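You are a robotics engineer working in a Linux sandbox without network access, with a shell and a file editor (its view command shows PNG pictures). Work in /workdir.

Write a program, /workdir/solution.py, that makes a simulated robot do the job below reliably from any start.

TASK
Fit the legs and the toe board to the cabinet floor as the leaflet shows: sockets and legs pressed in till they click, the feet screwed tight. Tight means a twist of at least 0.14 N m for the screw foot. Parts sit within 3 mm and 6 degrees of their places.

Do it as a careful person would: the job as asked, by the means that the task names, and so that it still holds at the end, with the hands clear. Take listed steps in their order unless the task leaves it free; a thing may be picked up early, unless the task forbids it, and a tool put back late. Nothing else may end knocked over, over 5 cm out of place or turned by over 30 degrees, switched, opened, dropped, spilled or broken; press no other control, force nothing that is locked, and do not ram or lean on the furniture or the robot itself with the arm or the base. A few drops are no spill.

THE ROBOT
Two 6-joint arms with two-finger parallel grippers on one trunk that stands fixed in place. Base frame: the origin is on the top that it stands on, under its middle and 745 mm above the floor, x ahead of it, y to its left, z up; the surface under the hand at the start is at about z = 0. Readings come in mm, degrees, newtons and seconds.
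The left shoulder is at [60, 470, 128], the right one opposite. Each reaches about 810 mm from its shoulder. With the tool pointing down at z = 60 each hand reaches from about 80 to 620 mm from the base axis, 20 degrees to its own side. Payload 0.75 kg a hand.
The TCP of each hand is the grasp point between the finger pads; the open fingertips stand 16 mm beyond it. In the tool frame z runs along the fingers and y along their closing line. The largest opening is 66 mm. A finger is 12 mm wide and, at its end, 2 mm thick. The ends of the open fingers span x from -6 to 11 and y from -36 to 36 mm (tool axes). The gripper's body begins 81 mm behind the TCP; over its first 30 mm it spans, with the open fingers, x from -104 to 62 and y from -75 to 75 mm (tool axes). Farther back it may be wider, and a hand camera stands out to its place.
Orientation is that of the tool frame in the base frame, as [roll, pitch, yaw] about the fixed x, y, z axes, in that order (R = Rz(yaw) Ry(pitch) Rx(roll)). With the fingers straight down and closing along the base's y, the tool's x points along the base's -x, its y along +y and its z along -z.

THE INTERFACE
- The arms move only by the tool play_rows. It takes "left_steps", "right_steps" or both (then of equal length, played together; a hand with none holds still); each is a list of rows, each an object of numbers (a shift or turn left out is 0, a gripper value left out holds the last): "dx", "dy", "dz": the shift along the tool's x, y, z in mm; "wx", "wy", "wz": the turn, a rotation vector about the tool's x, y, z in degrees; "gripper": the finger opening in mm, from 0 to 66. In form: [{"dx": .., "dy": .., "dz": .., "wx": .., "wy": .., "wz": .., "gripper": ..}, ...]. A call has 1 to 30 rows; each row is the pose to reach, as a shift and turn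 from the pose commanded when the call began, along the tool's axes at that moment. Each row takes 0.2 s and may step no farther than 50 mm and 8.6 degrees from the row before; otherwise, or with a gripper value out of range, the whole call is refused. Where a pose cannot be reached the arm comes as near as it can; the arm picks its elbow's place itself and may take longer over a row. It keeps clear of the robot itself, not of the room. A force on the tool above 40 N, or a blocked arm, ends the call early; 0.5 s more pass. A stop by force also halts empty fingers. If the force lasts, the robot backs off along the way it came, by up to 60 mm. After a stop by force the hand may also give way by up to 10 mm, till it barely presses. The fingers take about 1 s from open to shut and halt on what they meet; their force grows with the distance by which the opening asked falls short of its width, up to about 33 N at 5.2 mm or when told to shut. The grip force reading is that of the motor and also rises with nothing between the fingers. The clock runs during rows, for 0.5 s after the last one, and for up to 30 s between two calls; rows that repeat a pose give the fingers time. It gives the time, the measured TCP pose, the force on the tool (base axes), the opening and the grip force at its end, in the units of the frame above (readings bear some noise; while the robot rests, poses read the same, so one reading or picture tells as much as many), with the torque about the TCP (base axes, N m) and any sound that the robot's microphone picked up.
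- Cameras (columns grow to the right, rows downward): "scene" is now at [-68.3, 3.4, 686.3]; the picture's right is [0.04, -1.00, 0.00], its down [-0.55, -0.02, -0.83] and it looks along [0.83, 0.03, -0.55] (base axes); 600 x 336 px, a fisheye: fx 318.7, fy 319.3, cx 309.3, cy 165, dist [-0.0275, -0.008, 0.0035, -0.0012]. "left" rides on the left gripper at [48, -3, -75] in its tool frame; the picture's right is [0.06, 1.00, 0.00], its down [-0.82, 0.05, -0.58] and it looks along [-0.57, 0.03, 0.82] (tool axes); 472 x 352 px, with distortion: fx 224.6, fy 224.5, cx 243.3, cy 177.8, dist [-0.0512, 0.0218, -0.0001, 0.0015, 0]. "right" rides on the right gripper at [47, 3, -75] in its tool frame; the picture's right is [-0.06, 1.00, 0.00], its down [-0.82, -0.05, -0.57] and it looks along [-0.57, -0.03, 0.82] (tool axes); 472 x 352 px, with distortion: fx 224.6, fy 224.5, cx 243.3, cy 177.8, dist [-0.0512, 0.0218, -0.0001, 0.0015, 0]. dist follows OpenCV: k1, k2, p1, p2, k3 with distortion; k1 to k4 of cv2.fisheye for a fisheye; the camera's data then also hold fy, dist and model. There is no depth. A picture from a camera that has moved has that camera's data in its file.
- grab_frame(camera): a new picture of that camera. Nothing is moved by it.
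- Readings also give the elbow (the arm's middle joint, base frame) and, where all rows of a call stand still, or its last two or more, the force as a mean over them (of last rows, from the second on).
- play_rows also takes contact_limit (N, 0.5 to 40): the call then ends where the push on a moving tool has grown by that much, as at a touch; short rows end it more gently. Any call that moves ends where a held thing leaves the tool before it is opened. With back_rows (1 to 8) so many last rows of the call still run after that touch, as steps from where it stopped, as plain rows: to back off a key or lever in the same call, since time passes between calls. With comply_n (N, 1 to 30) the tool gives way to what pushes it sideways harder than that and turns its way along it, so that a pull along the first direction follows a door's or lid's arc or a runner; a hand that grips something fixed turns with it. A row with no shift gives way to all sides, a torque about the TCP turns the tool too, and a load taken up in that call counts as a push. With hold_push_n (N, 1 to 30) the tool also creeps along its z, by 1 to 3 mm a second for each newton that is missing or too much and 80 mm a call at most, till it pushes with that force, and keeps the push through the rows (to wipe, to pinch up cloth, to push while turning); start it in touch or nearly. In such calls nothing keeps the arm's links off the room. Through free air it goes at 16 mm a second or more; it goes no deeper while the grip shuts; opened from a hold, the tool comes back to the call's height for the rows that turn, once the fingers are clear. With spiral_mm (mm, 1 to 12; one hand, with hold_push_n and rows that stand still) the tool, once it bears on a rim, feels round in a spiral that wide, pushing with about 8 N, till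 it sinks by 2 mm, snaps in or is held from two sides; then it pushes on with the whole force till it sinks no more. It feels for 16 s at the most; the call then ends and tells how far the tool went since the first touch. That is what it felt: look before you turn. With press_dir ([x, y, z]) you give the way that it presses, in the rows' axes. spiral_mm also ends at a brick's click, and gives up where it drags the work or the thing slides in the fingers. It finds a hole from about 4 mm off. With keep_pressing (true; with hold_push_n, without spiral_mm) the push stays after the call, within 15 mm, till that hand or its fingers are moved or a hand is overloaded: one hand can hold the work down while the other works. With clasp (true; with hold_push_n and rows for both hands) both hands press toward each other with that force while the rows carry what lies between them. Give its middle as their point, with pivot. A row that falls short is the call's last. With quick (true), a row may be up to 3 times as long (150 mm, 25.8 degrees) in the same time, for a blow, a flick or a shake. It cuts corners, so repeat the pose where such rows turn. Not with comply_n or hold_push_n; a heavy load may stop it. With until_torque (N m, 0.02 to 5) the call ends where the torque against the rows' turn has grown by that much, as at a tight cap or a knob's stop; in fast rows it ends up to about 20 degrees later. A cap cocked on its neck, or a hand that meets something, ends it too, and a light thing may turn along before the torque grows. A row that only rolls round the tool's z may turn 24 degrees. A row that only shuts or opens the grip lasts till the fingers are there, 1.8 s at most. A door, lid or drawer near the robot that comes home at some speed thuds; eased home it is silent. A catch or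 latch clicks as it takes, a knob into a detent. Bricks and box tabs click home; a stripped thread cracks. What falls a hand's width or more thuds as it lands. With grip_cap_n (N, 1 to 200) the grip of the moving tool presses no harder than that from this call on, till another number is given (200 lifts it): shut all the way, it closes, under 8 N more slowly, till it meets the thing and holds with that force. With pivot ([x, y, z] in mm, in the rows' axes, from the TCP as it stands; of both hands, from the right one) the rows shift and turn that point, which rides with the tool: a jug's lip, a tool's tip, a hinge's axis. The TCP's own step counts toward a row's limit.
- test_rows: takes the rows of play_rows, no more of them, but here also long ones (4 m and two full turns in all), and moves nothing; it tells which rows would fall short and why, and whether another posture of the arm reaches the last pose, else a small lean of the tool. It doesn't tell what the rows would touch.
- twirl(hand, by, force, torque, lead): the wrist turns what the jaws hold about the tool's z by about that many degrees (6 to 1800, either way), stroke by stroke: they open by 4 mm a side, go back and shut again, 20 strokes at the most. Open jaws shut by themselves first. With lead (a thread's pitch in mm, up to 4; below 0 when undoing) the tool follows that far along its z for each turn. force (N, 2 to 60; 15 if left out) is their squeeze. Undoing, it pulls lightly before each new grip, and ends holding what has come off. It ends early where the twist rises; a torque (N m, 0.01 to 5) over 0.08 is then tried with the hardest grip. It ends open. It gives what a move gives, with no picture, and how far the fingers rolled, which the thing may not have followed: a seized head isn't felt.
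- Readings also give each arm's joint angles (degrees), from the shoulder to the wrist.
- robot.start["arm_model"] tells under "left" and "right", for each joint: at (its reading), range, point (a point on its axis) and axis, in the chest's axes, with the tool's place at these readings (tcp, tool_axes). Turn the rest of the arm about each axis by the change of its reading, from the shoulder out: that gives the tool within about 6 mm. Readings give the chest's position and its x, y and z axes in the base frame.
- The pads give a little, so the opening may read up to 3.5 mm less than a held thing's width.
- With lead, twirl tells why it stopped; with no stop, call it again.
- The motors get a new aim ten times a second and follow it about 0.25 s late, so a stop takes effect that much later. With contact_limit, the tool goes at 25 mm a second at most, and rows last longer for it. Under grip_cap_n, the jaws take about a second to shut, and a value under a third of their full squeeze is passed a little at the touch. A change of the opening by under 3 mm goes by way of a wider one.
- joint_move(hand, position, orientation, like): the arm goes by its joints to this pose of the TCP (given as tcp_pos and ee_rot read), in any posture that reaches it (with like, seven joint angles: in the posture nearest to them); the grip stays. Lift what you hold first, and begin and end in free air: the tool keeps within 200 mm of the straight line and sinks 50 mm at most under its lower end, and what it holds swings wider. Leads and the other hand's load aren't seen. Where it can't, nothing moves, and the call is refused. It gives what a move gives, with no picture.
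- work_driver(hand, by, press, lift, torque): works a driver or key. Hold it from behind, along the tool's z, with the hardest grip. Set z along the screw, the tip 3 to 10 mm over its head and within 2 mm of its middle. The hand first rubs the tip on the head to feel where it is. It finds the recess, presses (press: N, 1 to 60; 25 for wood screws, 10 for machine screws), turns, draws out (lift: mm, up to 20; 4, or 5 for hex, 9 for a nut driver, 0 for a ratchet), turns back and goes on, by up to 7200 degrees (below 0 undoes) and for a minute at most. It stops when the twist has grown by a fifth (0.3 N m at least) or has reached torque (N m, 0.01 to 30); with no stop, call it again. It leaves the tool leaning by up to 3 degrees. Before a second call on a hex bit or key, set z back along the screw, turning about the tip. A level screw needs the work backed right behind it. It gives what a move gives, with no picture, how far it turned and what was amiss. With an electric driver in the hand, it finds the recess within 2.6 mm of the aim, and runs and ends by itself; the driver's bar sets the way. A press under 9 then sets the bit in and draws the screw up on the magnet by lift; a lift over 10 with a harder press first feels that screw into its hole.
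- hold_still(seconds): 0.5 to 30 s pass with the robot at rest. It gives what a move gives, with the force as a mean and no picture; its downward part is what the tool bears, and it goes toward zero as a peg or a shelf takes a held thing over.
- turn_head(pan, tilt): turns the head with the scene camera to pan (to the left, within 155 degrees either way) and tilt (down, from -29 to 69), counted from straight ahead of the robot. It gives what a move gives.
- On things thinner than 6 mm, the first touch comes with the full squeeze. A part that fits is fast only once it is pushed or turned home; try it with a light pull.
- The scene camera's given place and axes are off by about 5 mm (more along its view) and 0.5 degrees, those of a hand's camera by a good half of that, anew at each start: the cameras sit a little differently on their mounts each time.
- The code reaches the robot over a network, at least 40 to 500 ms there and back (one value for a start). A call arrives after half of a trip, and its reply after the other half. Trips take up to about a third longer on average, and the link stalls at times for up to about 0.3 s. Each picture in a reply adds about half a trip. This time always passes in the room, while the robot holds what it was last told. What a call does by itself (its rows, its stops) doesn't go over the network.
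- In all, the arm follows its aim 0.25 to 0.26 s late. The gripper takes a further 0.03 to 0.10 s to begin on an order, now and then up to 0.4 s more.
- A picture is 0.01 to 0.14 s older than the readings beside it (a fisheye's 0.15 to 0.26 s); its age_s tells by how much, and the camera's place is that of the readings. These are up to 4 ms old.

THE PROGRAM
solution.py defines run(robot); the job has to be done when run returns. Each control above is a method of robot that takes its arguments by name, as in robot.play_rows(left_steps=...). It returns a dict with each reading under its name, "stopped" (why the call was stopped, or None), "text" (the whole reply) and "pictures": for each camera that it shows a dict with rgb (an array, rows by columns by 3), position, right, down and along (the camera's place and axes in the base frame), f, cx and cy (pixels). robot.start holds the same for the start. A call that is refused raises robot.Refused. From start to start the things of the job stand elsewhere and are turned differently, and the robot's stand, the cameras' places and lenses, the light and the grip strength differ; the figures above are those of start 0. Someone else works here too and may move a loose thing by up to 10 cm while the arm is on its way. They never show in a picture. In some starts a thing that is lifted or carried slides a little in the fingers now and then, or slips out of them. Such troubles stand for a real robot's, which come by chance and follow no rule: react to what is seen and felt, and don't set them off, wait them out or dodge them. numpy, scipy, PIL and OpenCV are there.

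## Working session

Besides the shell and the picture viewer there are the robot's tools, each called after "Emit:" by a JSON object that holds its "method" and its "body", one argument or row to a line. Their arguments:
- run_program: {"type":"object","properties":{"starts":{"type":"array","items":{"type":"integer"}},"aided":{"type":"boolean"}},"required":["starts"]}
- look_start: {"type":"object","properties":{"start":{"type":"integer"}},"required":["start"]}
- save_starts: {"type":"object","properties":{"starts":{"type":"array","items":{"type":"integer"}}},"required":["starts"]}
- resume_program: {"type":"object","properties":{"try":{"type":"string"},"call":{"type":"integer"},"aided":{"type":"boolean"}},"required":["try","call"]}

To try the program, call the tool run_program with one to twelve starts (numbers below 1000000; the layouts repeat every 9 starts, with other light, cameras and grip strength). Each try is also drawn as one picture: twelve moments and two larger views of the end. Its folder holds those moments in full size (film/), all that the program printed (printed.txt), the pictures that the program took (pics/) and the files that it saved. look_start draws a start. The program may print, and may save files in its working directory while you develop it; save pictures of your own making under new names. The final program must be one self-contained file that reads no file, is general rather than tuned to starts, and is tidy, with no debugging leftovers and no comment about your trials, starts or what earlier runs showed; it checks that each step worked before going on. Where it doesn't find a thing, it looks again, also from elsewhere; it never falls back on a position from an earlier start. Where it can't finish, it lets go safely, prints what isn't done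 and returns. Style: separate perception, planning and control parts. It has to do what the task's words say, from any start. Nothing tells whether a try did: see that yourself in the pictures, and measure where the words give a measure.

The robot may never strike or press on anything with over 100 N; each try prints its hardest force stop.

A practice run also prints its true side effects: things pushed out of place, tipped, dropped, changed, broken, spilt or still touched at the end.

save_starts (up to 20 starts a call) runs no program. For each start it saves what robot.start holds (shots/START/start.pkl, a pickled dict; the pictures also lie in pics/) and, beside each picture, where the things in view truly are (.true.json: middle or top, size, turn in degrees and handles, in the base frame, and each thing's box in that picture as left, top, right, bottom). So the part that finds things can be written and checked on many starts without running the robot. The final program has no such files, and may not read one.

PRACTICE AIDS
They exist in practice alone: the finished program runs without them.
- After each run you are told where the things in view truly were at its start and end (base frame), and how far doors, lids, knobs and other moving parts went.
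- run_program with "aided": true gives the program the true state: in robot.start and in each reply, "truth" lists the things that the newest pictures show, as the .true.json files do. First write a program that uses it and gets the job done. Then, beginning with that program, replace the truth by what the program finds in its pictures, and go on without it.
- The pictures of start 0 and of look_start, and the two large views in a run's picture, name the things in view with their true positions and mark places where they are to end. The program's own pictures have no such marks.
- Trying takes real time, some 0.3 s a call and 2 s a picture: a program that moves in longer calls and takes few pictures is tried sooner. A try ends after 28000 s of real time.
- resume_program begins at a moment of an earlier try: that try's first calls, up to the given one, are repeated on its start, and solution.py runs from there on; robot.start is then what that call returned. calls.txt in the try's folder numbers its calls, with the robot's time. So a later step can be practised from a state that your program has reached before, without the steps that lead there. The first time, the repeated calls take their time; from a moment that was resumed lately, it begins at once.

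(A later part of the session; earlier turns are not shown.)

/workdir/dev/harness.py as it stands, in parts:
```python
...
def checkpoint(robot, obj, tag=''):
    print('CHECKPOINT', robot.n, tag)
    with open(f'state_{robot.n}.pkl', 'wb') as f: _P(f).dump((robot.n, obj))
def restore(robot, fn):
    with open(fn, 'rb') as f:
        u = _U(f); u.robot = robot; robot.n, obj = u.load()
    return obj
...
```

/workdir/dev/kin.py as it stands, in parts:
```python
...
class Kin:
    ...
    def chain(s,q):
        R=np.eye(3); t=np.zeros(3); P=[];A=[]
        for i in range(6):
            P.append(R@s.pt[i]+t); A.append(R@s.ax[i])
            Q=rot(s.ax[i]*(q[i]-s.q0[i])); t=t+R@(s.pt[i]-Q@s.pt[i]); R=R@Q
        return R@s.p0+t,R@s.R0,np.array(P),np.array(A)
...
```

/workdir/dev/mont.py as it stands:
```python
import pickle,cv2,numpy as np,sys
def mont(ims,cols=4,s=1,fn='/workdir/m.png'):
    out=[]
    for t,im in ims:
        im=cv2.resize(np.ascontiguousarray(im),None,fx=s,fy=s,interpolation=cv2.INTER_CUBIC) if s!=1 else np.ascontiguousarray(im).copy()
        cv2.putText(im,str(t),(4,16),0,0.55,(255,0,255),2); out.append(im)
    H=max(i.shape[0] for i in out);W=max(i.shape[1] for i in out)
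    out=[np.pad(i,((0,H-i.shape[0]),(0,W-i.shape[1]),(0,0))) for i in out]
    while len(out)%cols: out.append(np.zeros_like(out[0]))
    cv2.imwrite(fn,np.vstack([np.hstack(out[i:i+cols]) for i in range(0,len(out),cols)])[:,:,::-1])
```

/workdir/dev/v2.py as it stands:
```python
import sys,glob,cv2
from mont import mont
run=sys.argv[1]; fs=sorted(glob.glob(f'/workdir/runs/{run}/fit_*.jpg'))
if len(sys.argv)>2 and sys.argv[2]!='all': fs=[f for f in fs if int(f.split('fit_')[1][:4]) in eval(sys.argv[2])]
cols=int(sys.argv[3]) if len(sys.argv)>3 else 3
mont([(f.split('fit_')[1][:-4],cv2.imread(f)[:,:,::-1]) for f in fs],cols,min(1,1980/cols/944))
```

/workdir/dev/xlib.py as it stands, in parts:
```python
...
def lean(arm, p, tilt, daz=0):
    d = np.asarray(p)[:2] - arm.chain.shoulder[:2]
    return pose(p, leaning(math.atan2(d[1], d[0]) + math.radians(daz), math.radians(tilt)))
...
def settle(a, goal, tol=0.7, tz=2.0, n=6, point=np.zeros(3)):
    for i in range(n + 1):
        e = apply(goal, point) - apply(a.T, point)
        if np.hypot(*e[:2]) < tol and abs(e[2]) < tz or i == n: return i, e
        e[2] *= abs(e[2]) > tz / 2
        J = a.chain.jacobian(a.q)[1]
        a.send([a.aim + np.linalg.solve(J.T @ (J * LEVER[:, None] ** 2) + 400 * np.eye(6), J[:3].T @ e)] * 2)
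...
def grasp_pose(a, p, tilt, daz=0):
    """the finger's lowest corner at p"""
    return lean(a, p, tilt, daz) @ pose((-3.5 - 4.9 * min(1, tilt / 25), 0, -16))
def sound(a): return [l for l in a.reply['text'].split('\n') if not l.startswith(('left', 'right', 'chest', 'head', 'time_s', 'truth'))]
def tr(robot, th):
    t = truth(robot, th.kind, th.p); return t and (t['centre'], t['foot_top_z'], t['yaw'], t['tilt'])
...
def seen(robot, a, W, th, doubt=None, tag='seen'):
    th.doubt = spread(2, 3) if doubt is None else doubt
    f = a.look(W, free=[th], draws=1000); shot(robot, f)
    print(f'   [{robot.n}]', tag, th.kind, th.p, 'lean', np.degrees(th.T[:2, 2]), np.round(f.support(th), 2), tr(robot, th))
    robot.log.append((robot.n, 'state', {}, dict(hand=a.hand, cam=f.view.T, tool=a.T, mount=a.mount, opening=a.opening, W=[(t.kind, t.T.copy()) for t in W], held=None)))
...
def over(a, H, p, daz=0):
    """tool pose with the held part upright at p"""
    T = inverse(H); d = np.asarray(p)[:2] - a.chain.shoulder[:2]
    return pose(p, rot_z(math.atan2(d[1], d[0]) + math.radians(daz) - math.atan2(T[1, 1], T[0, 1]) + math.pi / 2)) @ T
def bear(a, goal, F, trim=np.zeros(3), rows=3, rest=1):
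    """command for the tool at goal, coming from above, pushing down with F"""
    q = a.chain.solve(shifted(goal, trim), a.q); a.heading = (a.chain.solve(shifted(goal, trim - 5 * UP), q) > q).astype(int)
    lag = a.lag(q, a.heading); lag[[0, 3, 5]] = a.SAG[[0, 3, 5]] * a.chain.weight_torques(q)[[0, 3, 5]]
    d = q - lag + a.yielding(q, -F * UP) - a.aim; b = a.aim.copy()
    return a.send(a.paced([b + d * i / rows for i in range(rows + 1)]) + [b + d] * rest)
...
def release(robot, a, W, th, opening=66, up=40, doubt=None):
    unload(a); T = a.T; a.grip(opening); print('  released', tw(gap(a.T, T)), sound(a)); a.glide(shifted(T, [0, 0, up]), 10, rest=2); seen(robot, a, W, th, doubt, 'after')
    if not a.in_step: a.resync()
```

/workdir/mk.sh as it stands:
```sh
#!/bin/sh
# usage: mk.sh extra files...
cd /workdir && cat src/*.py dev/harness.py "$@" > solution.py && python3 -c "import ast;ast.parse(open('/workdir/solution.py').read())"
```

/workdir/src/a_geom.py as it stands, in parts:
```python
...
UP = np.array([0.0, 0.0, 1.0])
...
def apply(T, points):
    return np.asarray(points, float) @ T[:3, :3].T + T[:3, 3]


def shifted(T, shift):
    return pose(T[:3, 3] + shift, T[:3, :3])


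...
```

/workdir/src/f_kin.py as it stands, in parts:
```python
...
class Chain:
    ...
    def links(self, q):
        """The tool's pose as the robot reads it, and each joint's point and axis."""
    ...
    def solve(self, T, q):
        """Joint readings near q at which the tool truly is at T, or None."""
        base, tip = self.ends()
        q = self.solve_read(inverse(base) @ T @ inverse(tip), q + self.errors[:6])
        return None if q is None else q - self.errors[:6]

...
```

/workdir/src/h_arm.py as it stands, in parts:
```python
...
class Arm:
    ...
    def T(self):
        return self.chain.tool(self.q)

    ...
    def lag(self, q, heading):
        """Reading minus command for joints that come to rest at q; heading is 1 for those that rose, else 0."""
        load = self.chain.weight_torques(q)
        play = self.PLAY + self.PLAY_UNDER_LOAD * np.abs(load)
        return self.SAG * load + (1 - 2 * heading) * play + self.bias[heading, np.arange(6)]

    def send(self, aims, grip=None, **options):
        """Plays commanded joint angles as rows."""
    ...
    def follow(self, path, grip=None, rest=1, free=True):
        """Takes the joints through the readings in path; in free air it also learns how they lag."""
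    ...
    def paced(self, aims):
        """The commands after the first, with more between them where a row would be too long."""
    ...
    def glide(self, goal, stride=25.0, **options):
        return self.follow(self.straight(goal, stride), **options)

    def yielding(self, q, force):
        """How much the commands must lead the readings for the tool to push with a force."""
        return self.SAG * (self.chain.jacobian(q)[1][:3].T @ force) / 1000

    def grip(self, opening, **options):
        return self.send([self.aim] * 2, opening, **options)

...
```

View /workdir/m2.png

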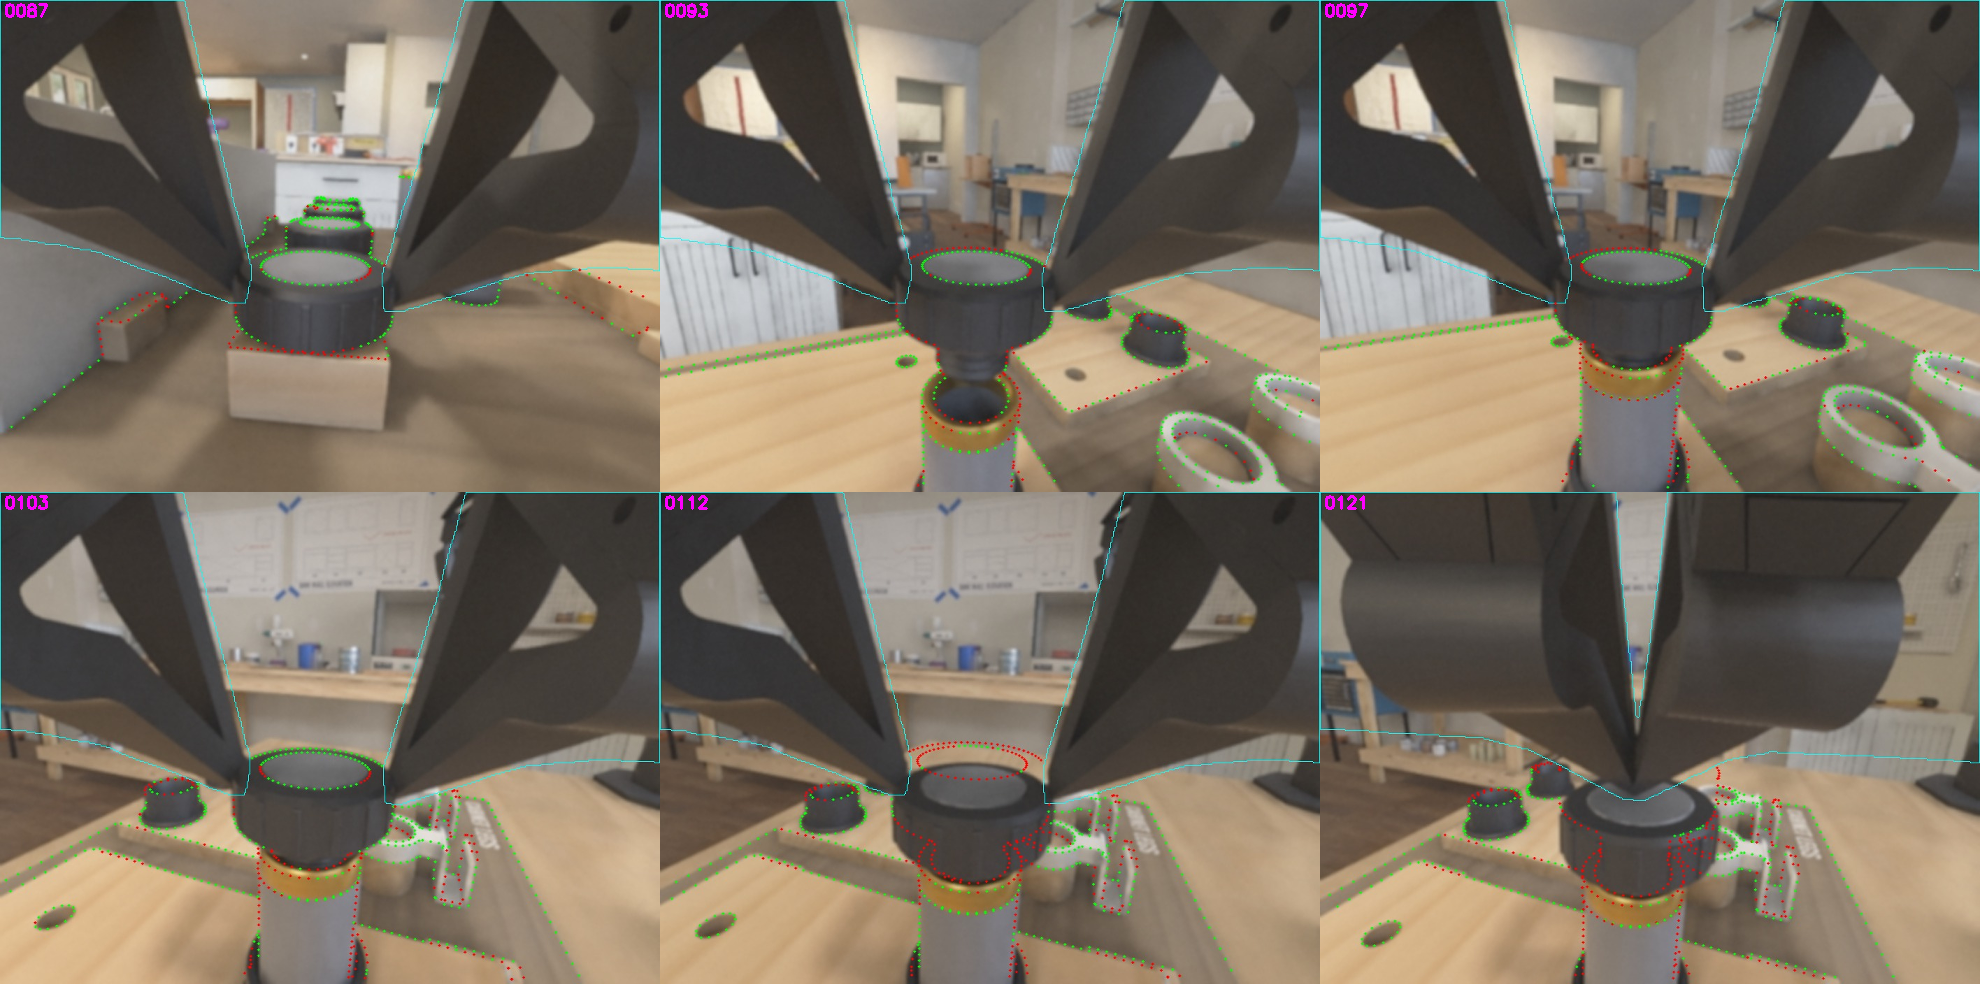

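View /workdir/m.png

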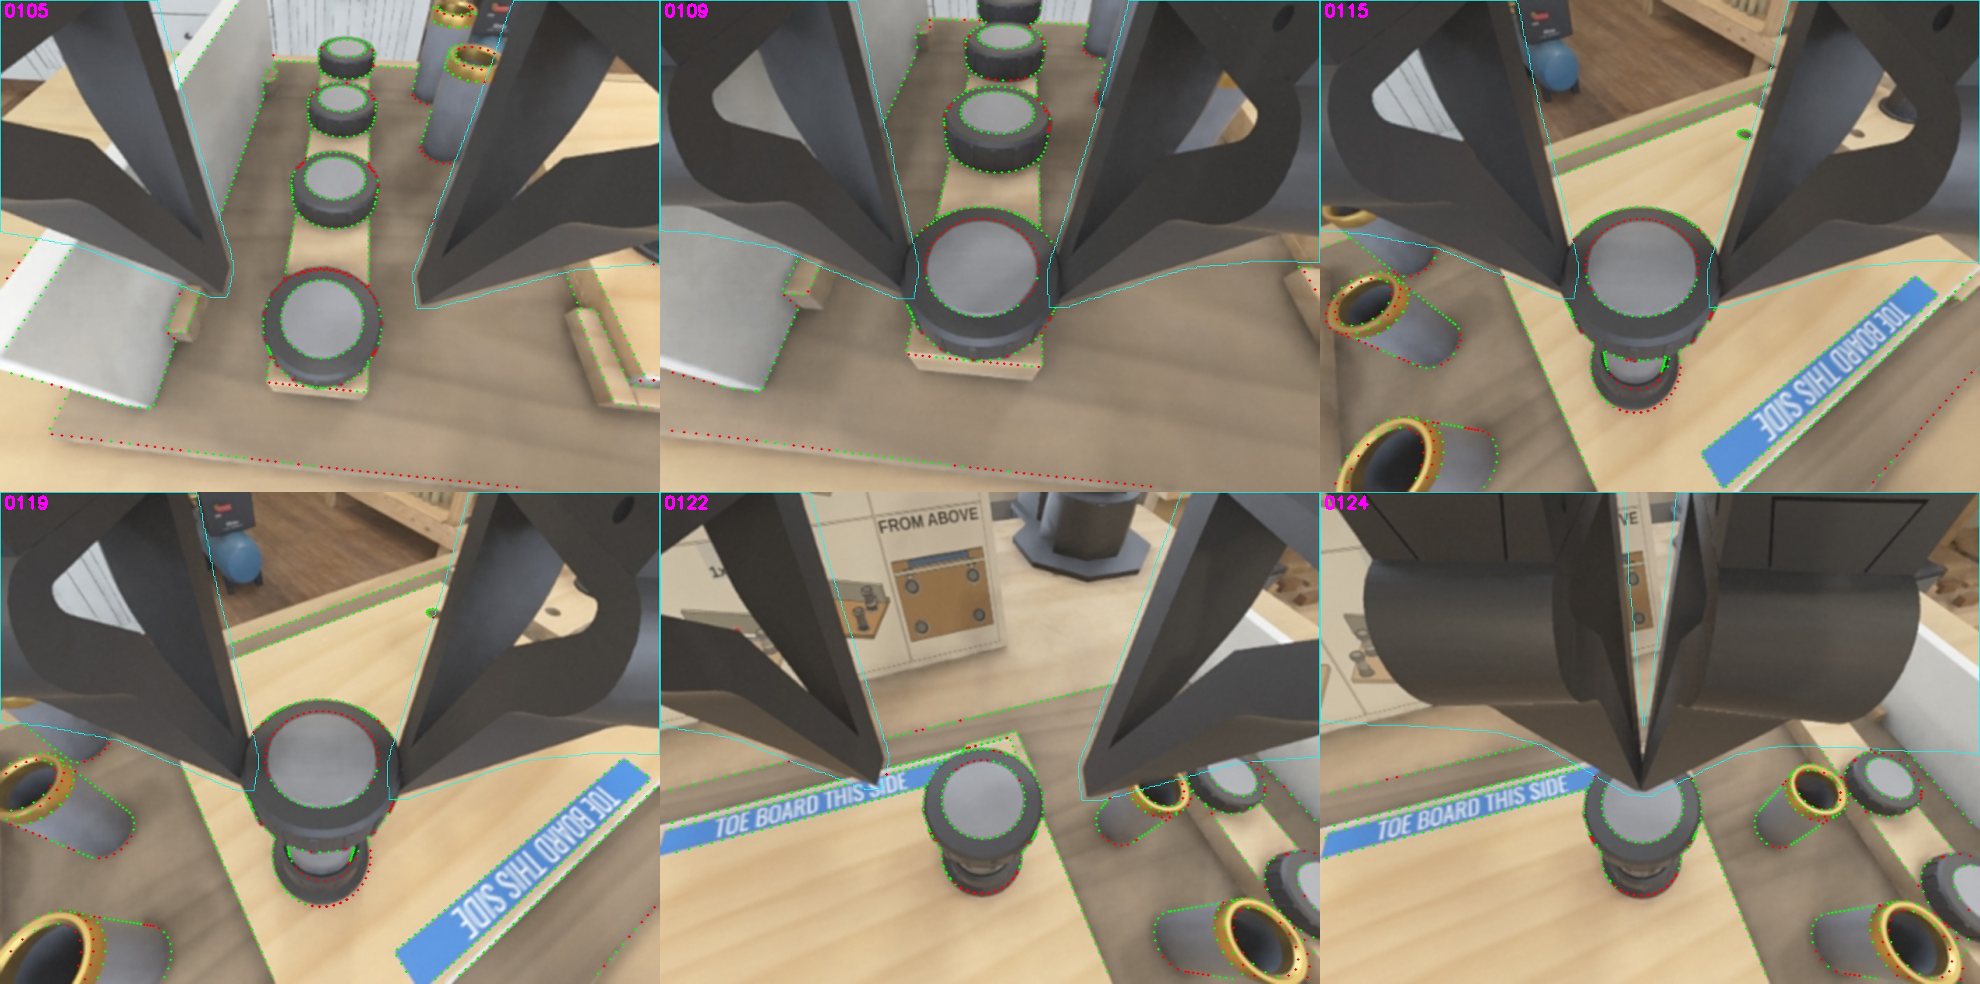

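```bash
cd /workdir; grep -n "" runs/010_start1/calls.txt | sed -n 117,123p | cut -c1-400; python3 - <<'E'
import pickle
s=pickle.load(open('/workdir/shots/0/start.pkl','rb'))
print(s['arm_model']['left'])
l=pickle.load(open('/workdir/runs/010_start1/log.pkl','rb'))
for n,name,k,r in l:
    if n==121 and name!='state': print(k); print(r['text'])
    if n==122 and name=='grab_frame':
        for t in r['truth']: print(t)
E
cat > dev/x5.py <<'E'


def ft(robot, a, f):
    robot.grab_frame(camera=a.hand); return tr(robot, f)
def main(robot):
    which = int(_os.getcwd().rsplit('start', 1)[1].split('_')[0]); print(_os.getcwd(), which)
    A, W, H = restore(robot, {0: '/workdir/runs/010_start0/state_97.pkl', 1: '/workdir/runs/010_start1/state_119.pkl'}[which])
    L = A['left']; f = [t for t in W if t.kind == 'foot'][0]
    hole = np.array([475, -35 if which == 0 else 175, 30.])
    if which == 1:
        release(robot, L, W, f, 62, 25)
        z = f.p[2]; axis = f.p.copy()
        def at(z): return lean(L, [axis[0], axis[1], z + 2.5 + 16], 0)
        L.glide(at(z), 8); settle(L, at(z), 0.8, 1.5, 4)
        sgn = np.sign(L.chain.links(L.q)[2][5] @ -UP); print('sign', sgn, np.degrees(L.q), np.degrees(L.chain.limits[5]))
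        def roll(d, step=22, rest=1, **k):
            n = int(math.ceil(abs(d) / step)); b = L.aim.copy(); e = np.zeros(6); e[5] = sgn * math.radians(d)
            return L.send([b + e * (i + 1) / n for i in range(n)] + [b + e] * rest, **k)
        caps = [3, 3, 3, 3, 3, 3, 3, 5, 5, 8, 8, 12, 20, 200, 200]; total = 0
        for c in caps:
            roll(-100 - sgn * math.degrees(L.aim[5]))
            t = ft(robot, L, f); z = t[1][1] - 14
            e = apply(at(z), [0, 0, 0]) - L.T[:3, 3]; settle(L, shifted(L.T, e), 1.0, 1.2, 3)
            L.grip(0, grip_cap_n=c); print('cap', c, L.opening, L.squeeze, L.T[:3, 3], t)
            fine = z < 103.5
            for i in range(10 if fine else 3):
                roll(20 if fine else 70); total += 20 if fine else 70
                print('   ', total, np.degrees(L.q[5] - L.aim[5]).round(2), L.reply['left_moment'], L.force, L.opening, sound(L), ft(robot, L, f) if (not fine and i == 2) or (fine and i % 3 == 0) else '')
            L.grip(62)
        return
    # cranking with the shut fingertips
    p = (L.T @ H)[:3, 3].copy(); p[:2] = hole[:2]
    L.follow([L.chain.solve(over(L, H, p, az), L.q) for az in np.linspace(25, -10, 6)[1:]], free=False)
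    release(robot, L, W, f, 62, 30); L.grip(0, grip_cap_n=200)
    for F, r, n in ((2, 14, 16), (3, 16, 12), (3, 16, 10), (5, 16, 12), (3, 17, 12), (3, 17, 12), (5, 17, 12), (8, 17, 12)):
        top = f.p + [0, 0, 14]
        def at(a, h): return grasp_pose(L, top + [r * math.cos(a), r * math.sin(a), h], 42)
        L.glide(at(0, 4), 10); bear(L, at(0, 0), F); print('touch', apply(L.T, [8.4, 0, 16]) - top, L.force)
        aims = [L.aim]; q = L.q
        for a in np.linspace(0, -2 * math.pi, n + 1)[1:]:
            q2 = L.chain.solve(at(a, 0), q); aims.append(q2 - L.lag(q2, (q2 > q).astype(int)) + L.yielding(q2, -F * UP)); q = q2
        L.send(L.paced(aims) + aims[-1:]); print('crank', F, r, n, apply(L.T, [8.4, 0, 16]) - top, L.force, sound(L))
        L.glide(shifted(L.T, [0, 0, 22]), 10); seen(robot, L, W, f)
    checkpoint(robot, (A, W, H))
E
./mk.sh dev/xlib.py dev/x5.py
```

```text
117:117 152.4 s play_rows
118:118 153.9 s play_rows
119:119 154.1 s grab_frame
120:120 155.8 s play_rows
121:121 199.6 s twirl
122:122 199.8 s grab_frame
123:123 206.1 s twirl
{'at': [-28.66, 1.79, 0.0, 88.81, -0.19, 91.02, -28.49], 'range': [[-175.0, 175.0], [-104.0, 70.0], [0.0, 0.0], [2.0, 178.0], [-175.0, 175.0], [-105.0, 126.0], [-175.0, 175.0]], 'point': [[60.0, 470.0, -48.0], [60.0, 470.0, 0.0], [60.0, 470.0, 0.0], [120.4, 503.0, 298.0], [295.9, 599.0, 295.9], [383.7, 646.9, 294.9], [380.9, 645.8, 190.2]], 'axis': [[0.0, 0.0, -1.0], [-0.4796, 0.8775, 0.0], [0.0, 0.0, 0.0], [-0.4796, 0.8775, 0.0], [-0.8774, -0.4796, 0.0104], [-0.4796, 0.8775, 0.0033], [0.0263, 0.0107, 0.9996]], 'slides': [False, False, False, False, False, False, False], 'tcp': [378.5, 644.8, 95.2], 'tool_axes': [[-0.9997, -0.0036, 0.0255], [-0.0039, 0.9999, -0.0106], [-0.0255, -0.0107, -0.9996]]}
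{'hand': 'left', 'by': 180, 'force': 10, 'torque': 0.14, 'lead': 3}
time_s: 199.6
left_tcp_pos: [476.3, 169.2, 166.6]
left_ee_rot: [-178.6, -2.9, -20.8]
left_wrist_force: [0.2, 1.4, -2.7]
left_moment: [-0.07, -0.25, 0.03]
left_grip_width: 65.9
left_gripper_force: 0.0
left_joint angles: [36.7, 31.0, 0.0, 56.9, -2.2, 89.7, -164.1]
left_elbow: [225.0, 347.0, 355.0]
right_tcp_pos: [397.7, -279.8, 223.5]
right_ee_rot: [178.0, 11.1, -153.0]
right_wrist_force: [0.5, 0.6, -0.8]
right_moment: [-0.02, 0.02, 0.0]
right_grip_width: 65.9
right_gripper_force: 0.1
right_joint angles: [28.5, -2.0, 0.0, 94.0, 1.8, 76.9, 1.0]
right_elbow: [102.9, -447.0, 429.9]
chest position: [-0.1, 0.1, 128.0]
chest axes: [[1.0, 0.0, 0.0], [0.0, 1.0, 0.0], [0.0, 0.0, 1.0]]
head pan, tilt: [6.0, 55.0]
stopped: the force on the tool changed by as much as was asked; the commanded pose is now the measured one
fingers rolled: 151.0
strokes: 3
{'name': 'toe clip', 'centre': [439.0, -150.0, 31.0], 'size': [43.0, 75.0, 38.0], 'yaw': 90.0, 'tilt': 0, 'foot_top_z': [12.0, 50.0]}
{'name': 'toe clip', 'centre': [439.0, -235.0, 31.0], 'size': [43.0, 75.0, 38.0], 'yaw': 90.0, 'tilt': 0, 'foot_top_z': [12.0, 50.0]}
{'name': 'short toe board', 'centre': [520.0, 435.0, 52.0], 'size': [305.0, 12.0, 80.0], 'yaw': 180.0, 'tilt': 0, 'foot_top_z': [12.0, 92.0]}
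{'name': 'leg socket', 'centre': [635.0, -150.0, 33.0], 'size': [52.0, 51.0, 37.0], 'yaw': 90.0, 'tilt': 0, 'foot_top_z': [14.0, 51.0]}
{'name': 'cabinet leg', 'centre': [637.0, 280.0, 46.0], 'size': [33.0, 33.0, 68.0], 'yaw': 90.0, 'tilt': 0, 'foot_top_z': [12.0, 80.0]}
{'name': 'screw foot', 'centre': [637.0, 358.0, 32.0], 'size': [47.0, 46.0, 33.0], 'yaw': 90.0, 'tilt': 0, 'foot_top_z': [15.0, 48.0]}
{'name': 'leg socket', 'centre': [476.0, 175.0, 38.0], 'size': [52.0, 51.0, 37.0], 'yaw': 123.0, 'tilt': 1, 'foot_top_z': [19.0, 57.0]}
{'name': 'cabinet leg', 'centre': [559.0, 280.0, 46.0], 'size': [33.0, 33.0, 68.0], 'yaw': 90.0, 'tilt': 0, 'foot_top_z': [12.0, 80.0]}
{'name': 'screw foot', 'centre': [559.0, 358.0, 32.0], 'size': [47.0, 46.0, 33.0], 'yaw': 90.0, 'tilt': 0, 'foot_top_z': [15.0, 48.0]}
{'name': 'leg socket', 'centre': [635.0, -235.0, 33.0], 'size': [52.0, 51.0, 37.0], 'yaw': 90.0, 'tilt': 0, 'foot_top_z': [14.0, 51.0]}
{'name': 'cabinet leg', 'centre': [481.0, 280.0, 46.0], 'size': [33.0, 33.0, 68.0], 'yaw': 90.0, 'tilt': 0, 'foot_top_z': [12.0, 80.0]}
{'name': 'screw foot', 'centre': [481.0, 358.0, 32.0], 'size': [47.0, 46.0, 33.0], 'yaw': 90.0, 'tilt': 0, 'foot_top_z': [15.0, 48.0]}
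{'name': 'leg socket', 'centre': [550.0, -235.0, 33.0], 'size': [52.0, 51.0, 37.0], 'yaw': 90.0, 'tilt': 0, 'foot_top_z': [14.0, 51.0]}
{'name': 'cabinet leg', 'centre': [476.0, 175.0, 69.0], 'size': [33.0, 33.0, 68.0], 'yaw': 83.0, 'tilt': 1, 'foot_top_z': [34.0, 103.0]}
{'name': 'screw foot', 'centre': [477.0, 174.0, 110.0], 'size': [47.0, 46.0, 33.0], 'yaw': -98.0, 'tilt': 1, 'foot_top_z': [93.0, 127.0]}
{'name': 'cabinet floor panel', 'centre': [520.0, 70.0, 21.0], 'size': [305.0, 250.0, 18.0], 'yaw': 90.0, 'tilt': 0, 'foot_top_z': [12.0, 30.0]}
```

Emit:
{"method": "resume_program", "body": {
  "try": "010_start0",
  "call": 97,
  "aided": true
}}

```text
start 0: the program ran to its end; ended at 199 s after 46 calls; force stops 0; side effects: none; picture: runs/011_start0/film.png
truly, at the start (base frame, mm): toe clip middle [439.0, -150.0, 31.0], turned 90.0 degrees; toe clip middle [439.0, -235.0, 31.0], turned 90.0 degrees; short toe board middle [520.0, 435.0, 52.0], turned 180.0 degrees; leg socket middle [635.0, -150.0, 33.0], turned 90.0 degrees; cabinet leg middle [637.0, 280.0, 46.0], turned 90.0 degrees; screw foot middle [637.0, 358.0, 32.0], turned 90.0 degrees; leg socket middle [550.0, -150.0, 33.0], turned 90.0 degrees; cabinet leg middle [559.0, 280.0, 46.0], turned 90.0 degrees; screw foot middle [559.0, 358.0, 32.0], turned 90.0 degrees; leg socket middle [635.0, -235.0, 33.0], turned 90.0 degrees; cabinet leg middle [481.0, 280.0, 46.0], turned 90.0 degrees; screw foot middle [481.0, 358.0, 32.0], turned 90.0 degrees; leg socket middle [550.0, -235.0, 33.0], turned 90.0 degrees; cabinet leg middle [403.0, 280.0, 46.0], turned 90.0 degrees; screw foot middle [403.0, 358.0, 32.0], turned 90.0 degrees; legs leaflet middle [174.0,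 25.0, 133.0], turned 90.0 degrees
truly, at the end (base frame, mm): toe clip middle [439.0, -150.0, 31.0], turned 90.0 degrees; toe clip middle [439.0, -235.0, 31.0], turned 90.0 degrees; short toe board middle [520.0, 435.0, 52.0], turned 180.0 degrees; leg socket middle [635.0, -150.0, 33.0], turned 90.0 degrees; leg socket middle [475.0, -35.0, 39.0], turned 118.0 degrees; cabinet leg middle [559.0, 280.0, 46.0], turned 90.0 degrees; screw foot middle [559.0, 358.0, 32.0], turned 90.0 degrees; leg socket middle [635.0, -235.0, 33.0], turned 90.0 degrees; cabinet leg middle [481.0, 280.0, 46.0], turned 90.0 degrees; screw foot middle [481.0, 358.0, 32.0], turned 90.0 degrees; leg socket middle [550.0, -235.0, 33.0], turned 90.0 degrees; cabinet leg middle [477.0, -35.0, 70.0], turned 85.0 degrees; screw foot middle [480.0, -35.0, 112.0], turned 33.0 degrees; cabinet floor panel middle [520.0, 70.0, 21.0], turned 90.0 degrees; legs jig board middle [520.0, 70.0, 21.0], turned 90.0 degrees; legs leaflet middle [174.0, 25.0, 133.0], turned 90.0 degrees
/workdir/runs/011_start0 0
  released [ 0.31 -0.1   0.4  -0.05 -0.11 -0.03] []
   [102] after foot [474.26 -34.2  113.49] lean [-0.12  0.36] [  0.83 109.  ] ([475.0, -35.0, 111.0], [94.0, 127.0], 28.0, 0)
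touch [16.95  0.26  0.34] [-2.1  3.   4.4]
crank 2 14 16 [12.02 -1.4   0.56] [-9.5 12.6  1.1] []
   [108] seen foot [475.36 -35.04 114.31] lean [ 0.85 -0.69] [  0.86 109.  ] ([476.0, -36.0, 111.0], [94.0, 128.0], 28.0, 1)
touch [16.07 -0.22 -0.29] [ 1.7 -3.6  8.3]
crank 3 16 12 [11.39 -2.71  0.52] [-10.1  12.2   0.8] []
   [113] seen foot [477.83 -35.97 115.33] lean [ 2.87 -1.67] [  0.94 109.  ] ([479.0, -37.0, 112.0], [93.0, 130.0], 21.0, 3)
touch [15.88 -0.87 -1.22] [ 3.3 -5.3  8.1]
crank 3 16 10 [12.96 -4.13 -0.77] [-7.7  8.5  2. ] []
   [118] seen foot [479.13 -35.5  115.79] lean [ 3.79 -1.5 ] [  0.89 110.  ] ([480.0, -37.0, 112.0], [93.0, 131.0], 23.0, 4)
touch [16.55 -1.13 -1.58] [ 2.  -2.4  8.2]
crank 5 16 12 [13.8  -3.32 -1.27] [-8.8  9.8  3.1] []
   [123] seen foot [478.97 -35.69 115.56] lean [ 3.61 -1.66] [  0.88 109.  ] ([480.0, -37.0, 112.0], [93.0, 131.0], 26.0, 4)
touch [17.07 -2.   -0.91] [-0.4  0.3  5.9]
crank 3 17 12 [15.   -1.07 -0.97] [-8.6 11.7  0.5] []
   [128] seen foot [478.92 -36.25 115.44] lean [ 3.39 -1.69] [  0.87 110.  ] ([480.0, -37.0, 112.0], [93.0, 131.0], 28.0, 4)
touch [16.17 -0.51 -0.92] [-3.4  4.   4.1]
crank 3 17 12 [14.92 -2.14 -0.66] [-9.1 11.2  0.4] []
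   [133] seen foot [479.76 -34.54 115.75] lean [ 3.77 -0.92] [  0.88 110.  ] ([480.0, -36.0, 112.0], [93.0, 131.0], 30.0, 4)
touch [16.43  0.35 -1.76] [-6.9  8.7  6.7]
crank 5 17 12 [13.91 -3.31 -1.27] [-8.9  9.9  2.8] []
   [138] seen foot [480.34 -33.99 115.61] lean [ 4.01 -0.48] [  0.88 111.  ] ([481.0, -35.0, 112.0], [93.0, 131.0], 31.0, 4)
touch [17.47  0.49 -1.69] [-6.8  7.4  9.9]
crank 8 17 12 [11.31 -3.73 -1.11] [-8.1  9.1  7.4] []
   [143] seen foot [479.47 -34.27 115.45] lean [ 3.53 -0.55] [  0.93 111.  ] ([480.0, -35.0, 112.0], [93.0, 131.0], 33.0, 4)
CHECKPOINT 143
```

Emit:
{"method": "resume_program", "body": {
  "try": "010_start1",
  "call": 119,
  "aided": true
}}

```text
start 1: the program ran to its end; ended at 365 s after 149 calls; force stops 0; side effects: none; picture: runs/012_start1/film.png
truly, at the start (base frame, mm): toe clip middle [439.0, -150.0, 31.0], turned 90.0 degrees; toe clip middle [439.0, -235.0, 31.0], turned 90.0 degrees; short toe board middle [520.0, 435.0, 52.0], turned 180.0 degrees; leg socket middle [635.0, -150.0, 33.0], turned 90.0 degrees; cabinet leg middle [637.0, 280.0, 46.0], turned 90.0 degrees; screw foot middle [637.0, 358.0, 32.0], turned 90.0 degrees; leg socket middle [550.0, -150.0, 33.0], turned 90.0 degrees; cabinet leg middle [559.0, 280.0, 46.0], turned 90.0 degrees; screw foot middle [559.0, 358.0, 32.0], turned 90.0 degrees; leg socket middle [635.0, -235.0, 33.0], turned 90.0 degrees; cabinet leg middle [481.0, 280.0, 46.0], turned 90.0 degrees; screw foot middle [481.0, 358.0, 32.0], turned 90.0 degrees; leg socket middle [550.0, -235.0, 33.0], turned 90.0 degrees; cabinet leg middle [403.0, 280.0, 46.0], turned 90.0 degrees; screw foot middle [403.0, 358.0, 32.0], turned 90.0 degrees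; legs leaflet middle [176.0, 58.0, 133.0], turned 93.0 degrees
truly, at the end (base frame, mm): toe clip middle [439.0, -150.0, 31.0], turned 90.0 degrees; toe clip middle [439.0, -235.0, 31.0], turned 90.0 degrees; short toe board middle [520.0, 435.0, 52.0], turned 180.0 degrees; leg socket middle [635.0, -150.0, 33.0], turned 90.0 degrees; screw foot middle [637.0, 358.0, 32.0], turned 90.0 degrees; leg socket middle [475.0, 174.0, 39.0], turned -71.0 degrees; cabinet leg middle [559.0, 280.0, 46.0], turned 90.0 degrees; screw foot middle [559.0, 358.0, 32.0], turned 90.0 degrees; leg socket middle [635.0, -235.0, 33.0], turned 90.0 degrees; cabinet leg middle [481.0, 280.0, 46.0], turned 90.0 degrees; screw foot middle [481.0, 358.0, 32.0], turned 90.0 degrees; leg socket middle [550.0, -235.0, 33.0], turned 90.0 degrees; cabinet leg middle [474.0, 173.0, 70.0], turned -111.0 degrees; screw foot middle [473.0, 171.0, 103.0], turned -150.0 degrees; cabinet floor panel middle [521.0, 70.0, 21.0], turned 90.0 degrees; legs jig board middle [520.0, 70.0, 21.0], turned 90.0 degrees
 [476.68 173.85 123.38] ([476.0, 175.0, 102.0], [85.0, 119.0], 59.0, 1)
    1540 1.15 [-0.04, 0.21, 0.12] [-0.9 -0.4  3. ] 45.9 [] 
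    1610 0.66 [0.0, 0.17, 0.13] [-2.4  1.5  1.5] 45.9 [] 
    1680 0.95 [-0.02, 0.03, 0.13] [-4.4  2.2  0. ] 45.9 [] ([475.0, 172.0, 103.0], [85.0, 121.0], -139.0, 2)
cap 5 45.5 7.6 [477.07 174.84 125.38] ([475.0, 172.0, 103.0], [85.0, 121.0], -139.0, 2)
    1750 0.78 [-0.06, 0.06, 0.1] [-6.2  3.9 -0.2] 45.5 [] 
    1820 0.94 [0.07, 0.39, 0.19] [ 0.6 -1.6  2.5] 45.5 [] 
    1890 1.45 [0.21, 0.34, 0.16] [ 0.8 -0.5  3.6] 45.9 [] ([478.0, 174.0, 103.0], [85.0, 120.0], 13.0, 2)
cap 8 45.5 8.4 [476.67 174.95 122.39] ([478.0, 174.0, 103.0], [85.0, 120.0], 13.0, 1)
    1960 0.85 [0.11, 0.21, 0.14] [-1.   0.6  0.7] 45.1 [] 
    2030 0.96 [0.04, 0.17, 0.11] [ 0.4 -1.  -0.3] 45.1 [] 
    2100 0.85 [-0.11, -0.09, 0.1] [-3.8  1.8  0.3] 45.5 [] ([476.0, 174.0, 102.0], [86.0, 119.0], 165.0, 0)
cap 8 45.5 8.8 [476.56 175.44 123.3 ] ([476.0, 174.0, 102.0], [86.0, 119.0], 165.0, 0)
    2170 1.08 [-0.06, -0.05, 0.13] [-3.   1.1  0.3] 45.1 [] 
    2240 1.24 [-0.12, 0.0, 0.09] [-0.6 -0.6 -0.1] 45.1 [] 
    2310 1.04 [-0.18, -0.12, 0.15] [-4.8  3.4  0.2] 45.1 [] ([476.0, 175.0, 102.0], [86.0, 119.0], -42.0, 0)
cap 12 45.5 9.6 [476.15 175.05 124.01] ([476.0, 175.0, 102.0], [86.0, 119.0], -41.0, 0)
    2380 1.01 [0.08, -0.04, 0.13] [ 0.7 -1.1  0. ] 45.1 [] 
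    2450 1.09 [0.09, 0.24, 0.16] [-1.5 -0.2  0.7] 45.1 [] 
    2520 0.85 [0.27, 0.31, 0.15] [ 3.1 -3.7  2.7] 45.1 [] ([476.0, 174.0, 102.0], [86.0, 119.0], 112.0, 1)
cap 20 45.1 19.2 [476.67 174.83 125.1 ] ([476.0, 174.0, 102.0], [86.0, 119.0], 112.0, 1)
    2590 1.3 [-0.15, -0.04, 0.23] [-7.1  4.3  2.1] 45.1 [] 
    2660 1.4 [-0.03, 0.39, 0.23] [ 0.8 -0.5  6.1] 45.1 [] 
    2730 1.06 [0.16, 0.39, 0.13] [-6.1  3.3  2.1] 45.1 [] ([475.0, 172.0, 103.0], [85.0, 121.0], -95.0, 2)
cap 200 45.1 33.5 [476.56 174.95 123.1 ] ([475.0, 172.0, 103.0], [85.0, 121.0], -95.0, 2)
    2800 1.21 [-0.4, -0.17, 0.13] [-5.7  2.9  0. ] 45.1 [] 
    2870 0.94 [-0.13, -0.04, 0.11] [-1.2 -0.3  1.1] 45.1 [] 
    2940 1.11 [0.23, 0.58, 0.15] [ 1.8 -2.8  1.7] 44.8 [] ([476.0, 176.0, 102.0], [85.0, 119.0], 57.0, 1)
cap 200 45.5 33.0 [476.88 172.57 126.25] ([476.0, 176.0, 102.0], [86.0, 119.0], 57.0, 1)
    3010 1.48 [-0.02, 0.02, 0.16] [-4.9  3.1  4. ] 45.1 [] 
    3080 1.57 [0.03, 0.52, 0.2] [ 1.6 -1.7  7.6] 45.1 [] 
    3150 1.02 [0.16, 0.44, 0.15] [-4.9  2.2  3.8] 44.8 [] ([473.0, 171.0, 103.0], [85.0, 121.0], -150.0, 3)
```

```bash
ls -la --time-style=full-iso /workdir/runs | tail -4
```

```text
drwxr-xr-x  4 agent agent 4096 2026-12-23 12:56:32.745814104 +0000 010_start4
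drwxr-xr-x  4 agent agent 4096 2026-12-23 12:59:49.897823529 +0000 010_start6
drwxr-xr-x  4 agent agent 4096 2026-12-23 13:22:07.125887457 +0000 011_start0
drwxr-xr-x  4 agent agent 4096 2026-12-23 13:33:58.617921470 +0000 012_start1
```

```bash
cd /workdir; cat runs/012_start1/printed.txt | cut -c1-200; cd dev; python3 v2.py 011_start0 "(102,108,113,118,133,143)" 3
```

```text
/workdir/runs/012_start1 1
  released [ 0.2   0.41  0.38  0.16 -0.12  0.  ] []
   [123] after foot [476.68 174.4  116.3 ] lean [ 0.68 -0.32] [  0.83 121.  ] ([477.0, 174.0, 111.0], [94.0, 128.0], 53.0, 1)
sign -1.0 [36.54 31.02 62.64 -1.73 83.99  0.77] [-175.  175.]
cap 3 46.6 3.7 [476.38 173.45 130.47] ([477.0, 174.0, 111.0], [94.0, 128.0], 53.0, 1)
    70 0.54 [0.06, 0.03, 0.03] [-4.1  1.4  0.8] 46.6 [] 
    140 0.45 [-0.03, 0.03, 0.04] [-5.4  3.6 -0.5] 46.6 [] 
    210 0.38 [0.16, 0.13, 0.04] [-1.8  0.3 -0.6] 46.6 [] ([476.0, 173.0, 110.0], [93.0, 127.0], -154.0, 1)
cap 3 46.6 3.3 [476.98 174.44 131.07] ([476.0, 173.0, 110.0], [93.0, 127.0], -154.0, 1)
    280 0.4 [0.01, 0.18, 0.05] [-0.8  1.3  0.4] 46.6 [] 
    350 0.42 [0.17, 0.25, 0.05] [ 2.2 -2.   2.5] 46.6 [] 
    420 0.36 [0.21, 0.28, 0.02] [ 1.5 -0.7  1.7] 46.6 [] ([477.0, 174.0, 108.0], [91.0, 126.0], -2.0, 1)
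cap 3 46.6 3.5 [476.37 173.65 131.38] ([477.0, 174.0, 108.0], [91.0, 126.0], -2.0, 1)
    490 0.45 [-0.01, -0.08, 0.04] [-0.7 -0.3  0.4] 46.6 [] 
    560 0.46 [0.1, 0.31, 0.03] [ 1.7 -1.7  2.1] 46.6 [] 
    630 0.69 [0.04, 0.2, 0.1] [ 0.9 -1.8  1.1] 46.6 [] ([476.0, 173.0, 107.0], [89.0, 124.0], 151.0, 2)
cap 3 46.6 3.3 [476.67 173.95 128.97] ([476.0, 173.0, 107.0], [89.0, 124.0], 151.0, 1)
    700 0.39 [-0.15, -0.25, 0.01] [-7.9  5.8 -0.7] 46.6 [] 
    770 0.57 [0.06, 0.29, 0.05] [ 2.8 -2.3  1.9] 46.6 [] 
    840 0.55 [0.12, 0.14, 0.04] [-1.   0.1  0.1] 46.6 [] ([476.0, 173.0, 105.0], [88.0, 122.0], -58.0, 2)
cap 3 46.6 2.9 [476.48 174.34 126.38] ([476.0, 173.0, 105.0], [88.0, 122.0], -58.0, 1)
    910 0.21 [0.0, 0.08, 0.06] [ 2.1 -3.2  1.2] 46.2 [] 
    980 0.35 [-0.17, -0.13, 0.04] [-4.2  1.7 -0.3] 46.6 [] 
    1050 0.63 [0.21, 0.27, 0.06] [ 4.  -3.2  3.6] 46.6 [] ([477.0, 174.0, 103.0], [86.0, 120.0], 93.0, 2)
cap 3 45.9 3.5 [476.47 174.84 124.89] ([477.0, 174.0, 103.0], [86.0, 120.0], 93.0, 2)
    1120 0.81 [-0.1, -0.23, 0.11] [-3.2  2.  -0.3] 45.9 [] 
    1190 1.16 [0.07, 0.23, 0.14] [ 0.4 -1.1  1.8] 46.2 [] 
    1260 1.07 [0.25, 0.34, 0.17] [ 4.1 -4.2  4. ] 46.2 [] ([477.0, 174.0, 103.0], [85.0, 120.0], -111.0, 2)
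cap 3 46.2 3.8 [476.47 175.04 125.  ] ([477.0, 174.0, 103.0], [86.0, 120.0], -111.0, 1)
    1330 0.85 [-0.23, -0.21, 0.16] [-4.1  3.6 -0.1] 46.2 [] 
    1400 1.0 [-0.04, 0.14, 0.07] [-1.3  0.5 -0.6] 46.2 [] 
    1470 0.2 [0.09, 0.23, 0.02] [-2.   0.9 -0.2] 45.9 [] ([477.0, 175.0, 102.0], [85.0, 120.0], 59.0, 1)
cap 5 45.9 6.6 [476.68 173.85 123.38] ([476.0, 175.0, 102.0], [85.0, 119.0], 59.0, 1)
    1540 1.15 [-0.04, 0.21, 0.12] [-0.9 -0.4  3. ] 45.9 [] 
    1610 0.66 [0.0, 0.17, 0.13] [-2.4  1.5  1.5] 45.9 [] 
    1680 0.95 [-0.02, 0.03, 0.13] [-4.4  2.2  0. ] 45.9 [] ([475.0, 172.0, 103.0], [85.0, 121.0], -139.0, 2)
cap 5 45.5 7.6 [477.07 174.84 125.38] ([475.0, 172.0, 103.0], [85.0, 121.0], -139.0, 2)
    1750 0.78 [-0.06, 0.06, 0.1] [-6.2  3.9 -0.2] 45.5 [] 
    1820 0.94 [0.07, 0.39, 0.19] [ 0.6 -1.6  2.5] 45.5 [] 
    1890 1.45 [0.21, 0.34, 0.16] [ 0.8 -0.5  3.6] 45.9 [] ([478.0, 174.0, 103.0], [85.0, 120.0], 13.0, 2)
cap 8 45.5 8.4 [476.67 174.95 122.39] ([478.0, 174.0, 103.0], [85.0, 120.0], 13.0, 1)
    1960 0.85 [0.11, 0.21, 0.14] [-1.   0.6  0.7] 45.1 [] 
    2030 0.96 [0.04, 0.17, 0.11] [ 0.4 -1.  -0.3] 45.1 [] 
    2100 0.85 [-0.11, -0.09, 0.1] [-3.8  1.8  0.3] 45.5 [] ([476.0, 174.0, 102.0], [86.0, 119.0], 165.0, 0)
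cap 8 45.5 8.8 [476.56 175.44 123.3 ] ([476.0, 174.0, 102.0], [86.0, 119.0], 165.0, 0)
    2170 1.08 [-0.06, -0.05, 0.13] [-3.   1.1  0.3] 45.1 [] 
    2240 1.24 [-0.12, 0.0, 0.09] [-0.6 -0.6 -0.1] 45.1 [] 
    2310 1.04 [-0.18, -0.12, 0.15] [-4.8  3.4  0.2] 45.1 [] ([476.0, 175.0, 102.0], [86.0, 119.0], -42.0, 0)
cap 12 45.5 9.6 [476.15 175.05 124.01] ([476.0, 175.0, 102.0], [86.0, 119.0], -41.0, 0)
    2380 1.01 [0.08, -0.04, 0.13] [ 0.7 -1.1  0. ] 45.1 [] 
    2450 1.09 [0.09, 0.24, 0.16] [-1.5 -0.2  0.7] 45.1 [] 
    2520 0.85 [0.27, 0.31, 0.15] [ 3.1 -3.7  2.7] 45.1 [] ([476.0, 174.0, 102.0], [86.0, 119.0], 112.0, 1)
cap 20 45.1 19.2 [476.67 174.83 125.1 ] ([476.0, 174.0, 102.0], [86.0, 119.0], 112.0, 1)
    2590 1.3 [-0.15, -0.04, 0.23] [-7.1  4.3  2.1] 45.1 [] 
    2660 1.4 [-0.03, 0.39, 0.23] [ 0.8 -0.5  6.1] 45.1 [] 
    2730 1.06 [0.16, 0.39, 0.13] [-6.1  3.3  2.1] 45.1 [] ([475.0, 172.0, 103.0], [85.0, 121.0], -95.0, 2)
cap 200 45.1 33.5 [476.56 174.95 123.1 ] ([475.0, 172.0, 103.0], [85.0, 121.0], -95.0, 2)
    2800 1.21 [-0.4, -0.17, 0.13] [-5.7  2.9  0. ] 45.1 [] 
    2870 0.94 [-0.13, -0.04, 0.11] [-1.2 -0.3  1.1] 45.1 [] 
    2940 1.11 [0.23, 0.58, 0.15] [ 1.8 -2.8  1.7] 44.8 [] ([476.0, 176.0, 102.0], [85.0, 119.0], 57.0, 1)
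cap 200 45.5 33.0 [476.88 172.57 126.25] ([476.0, 176.0, 102.0], [86.0, 119.0], 57.0, 1)
    3010 1.48 [-0.02, 0.02, 0.16] [-4.9  3.1  4. ] 45.1 [] 
    3080 1.57 [0.03, 0.52, 0.2] [ 1.6 -1.7  7.6] 45.1 [] 
    3150 1.02 [0.16, 0.44, 0.15] [-4.9  2.2  3.8] 44.8 [] ([473.0, 171.0, 103.0], [85.0, 121.0], -150.0, 3)
```

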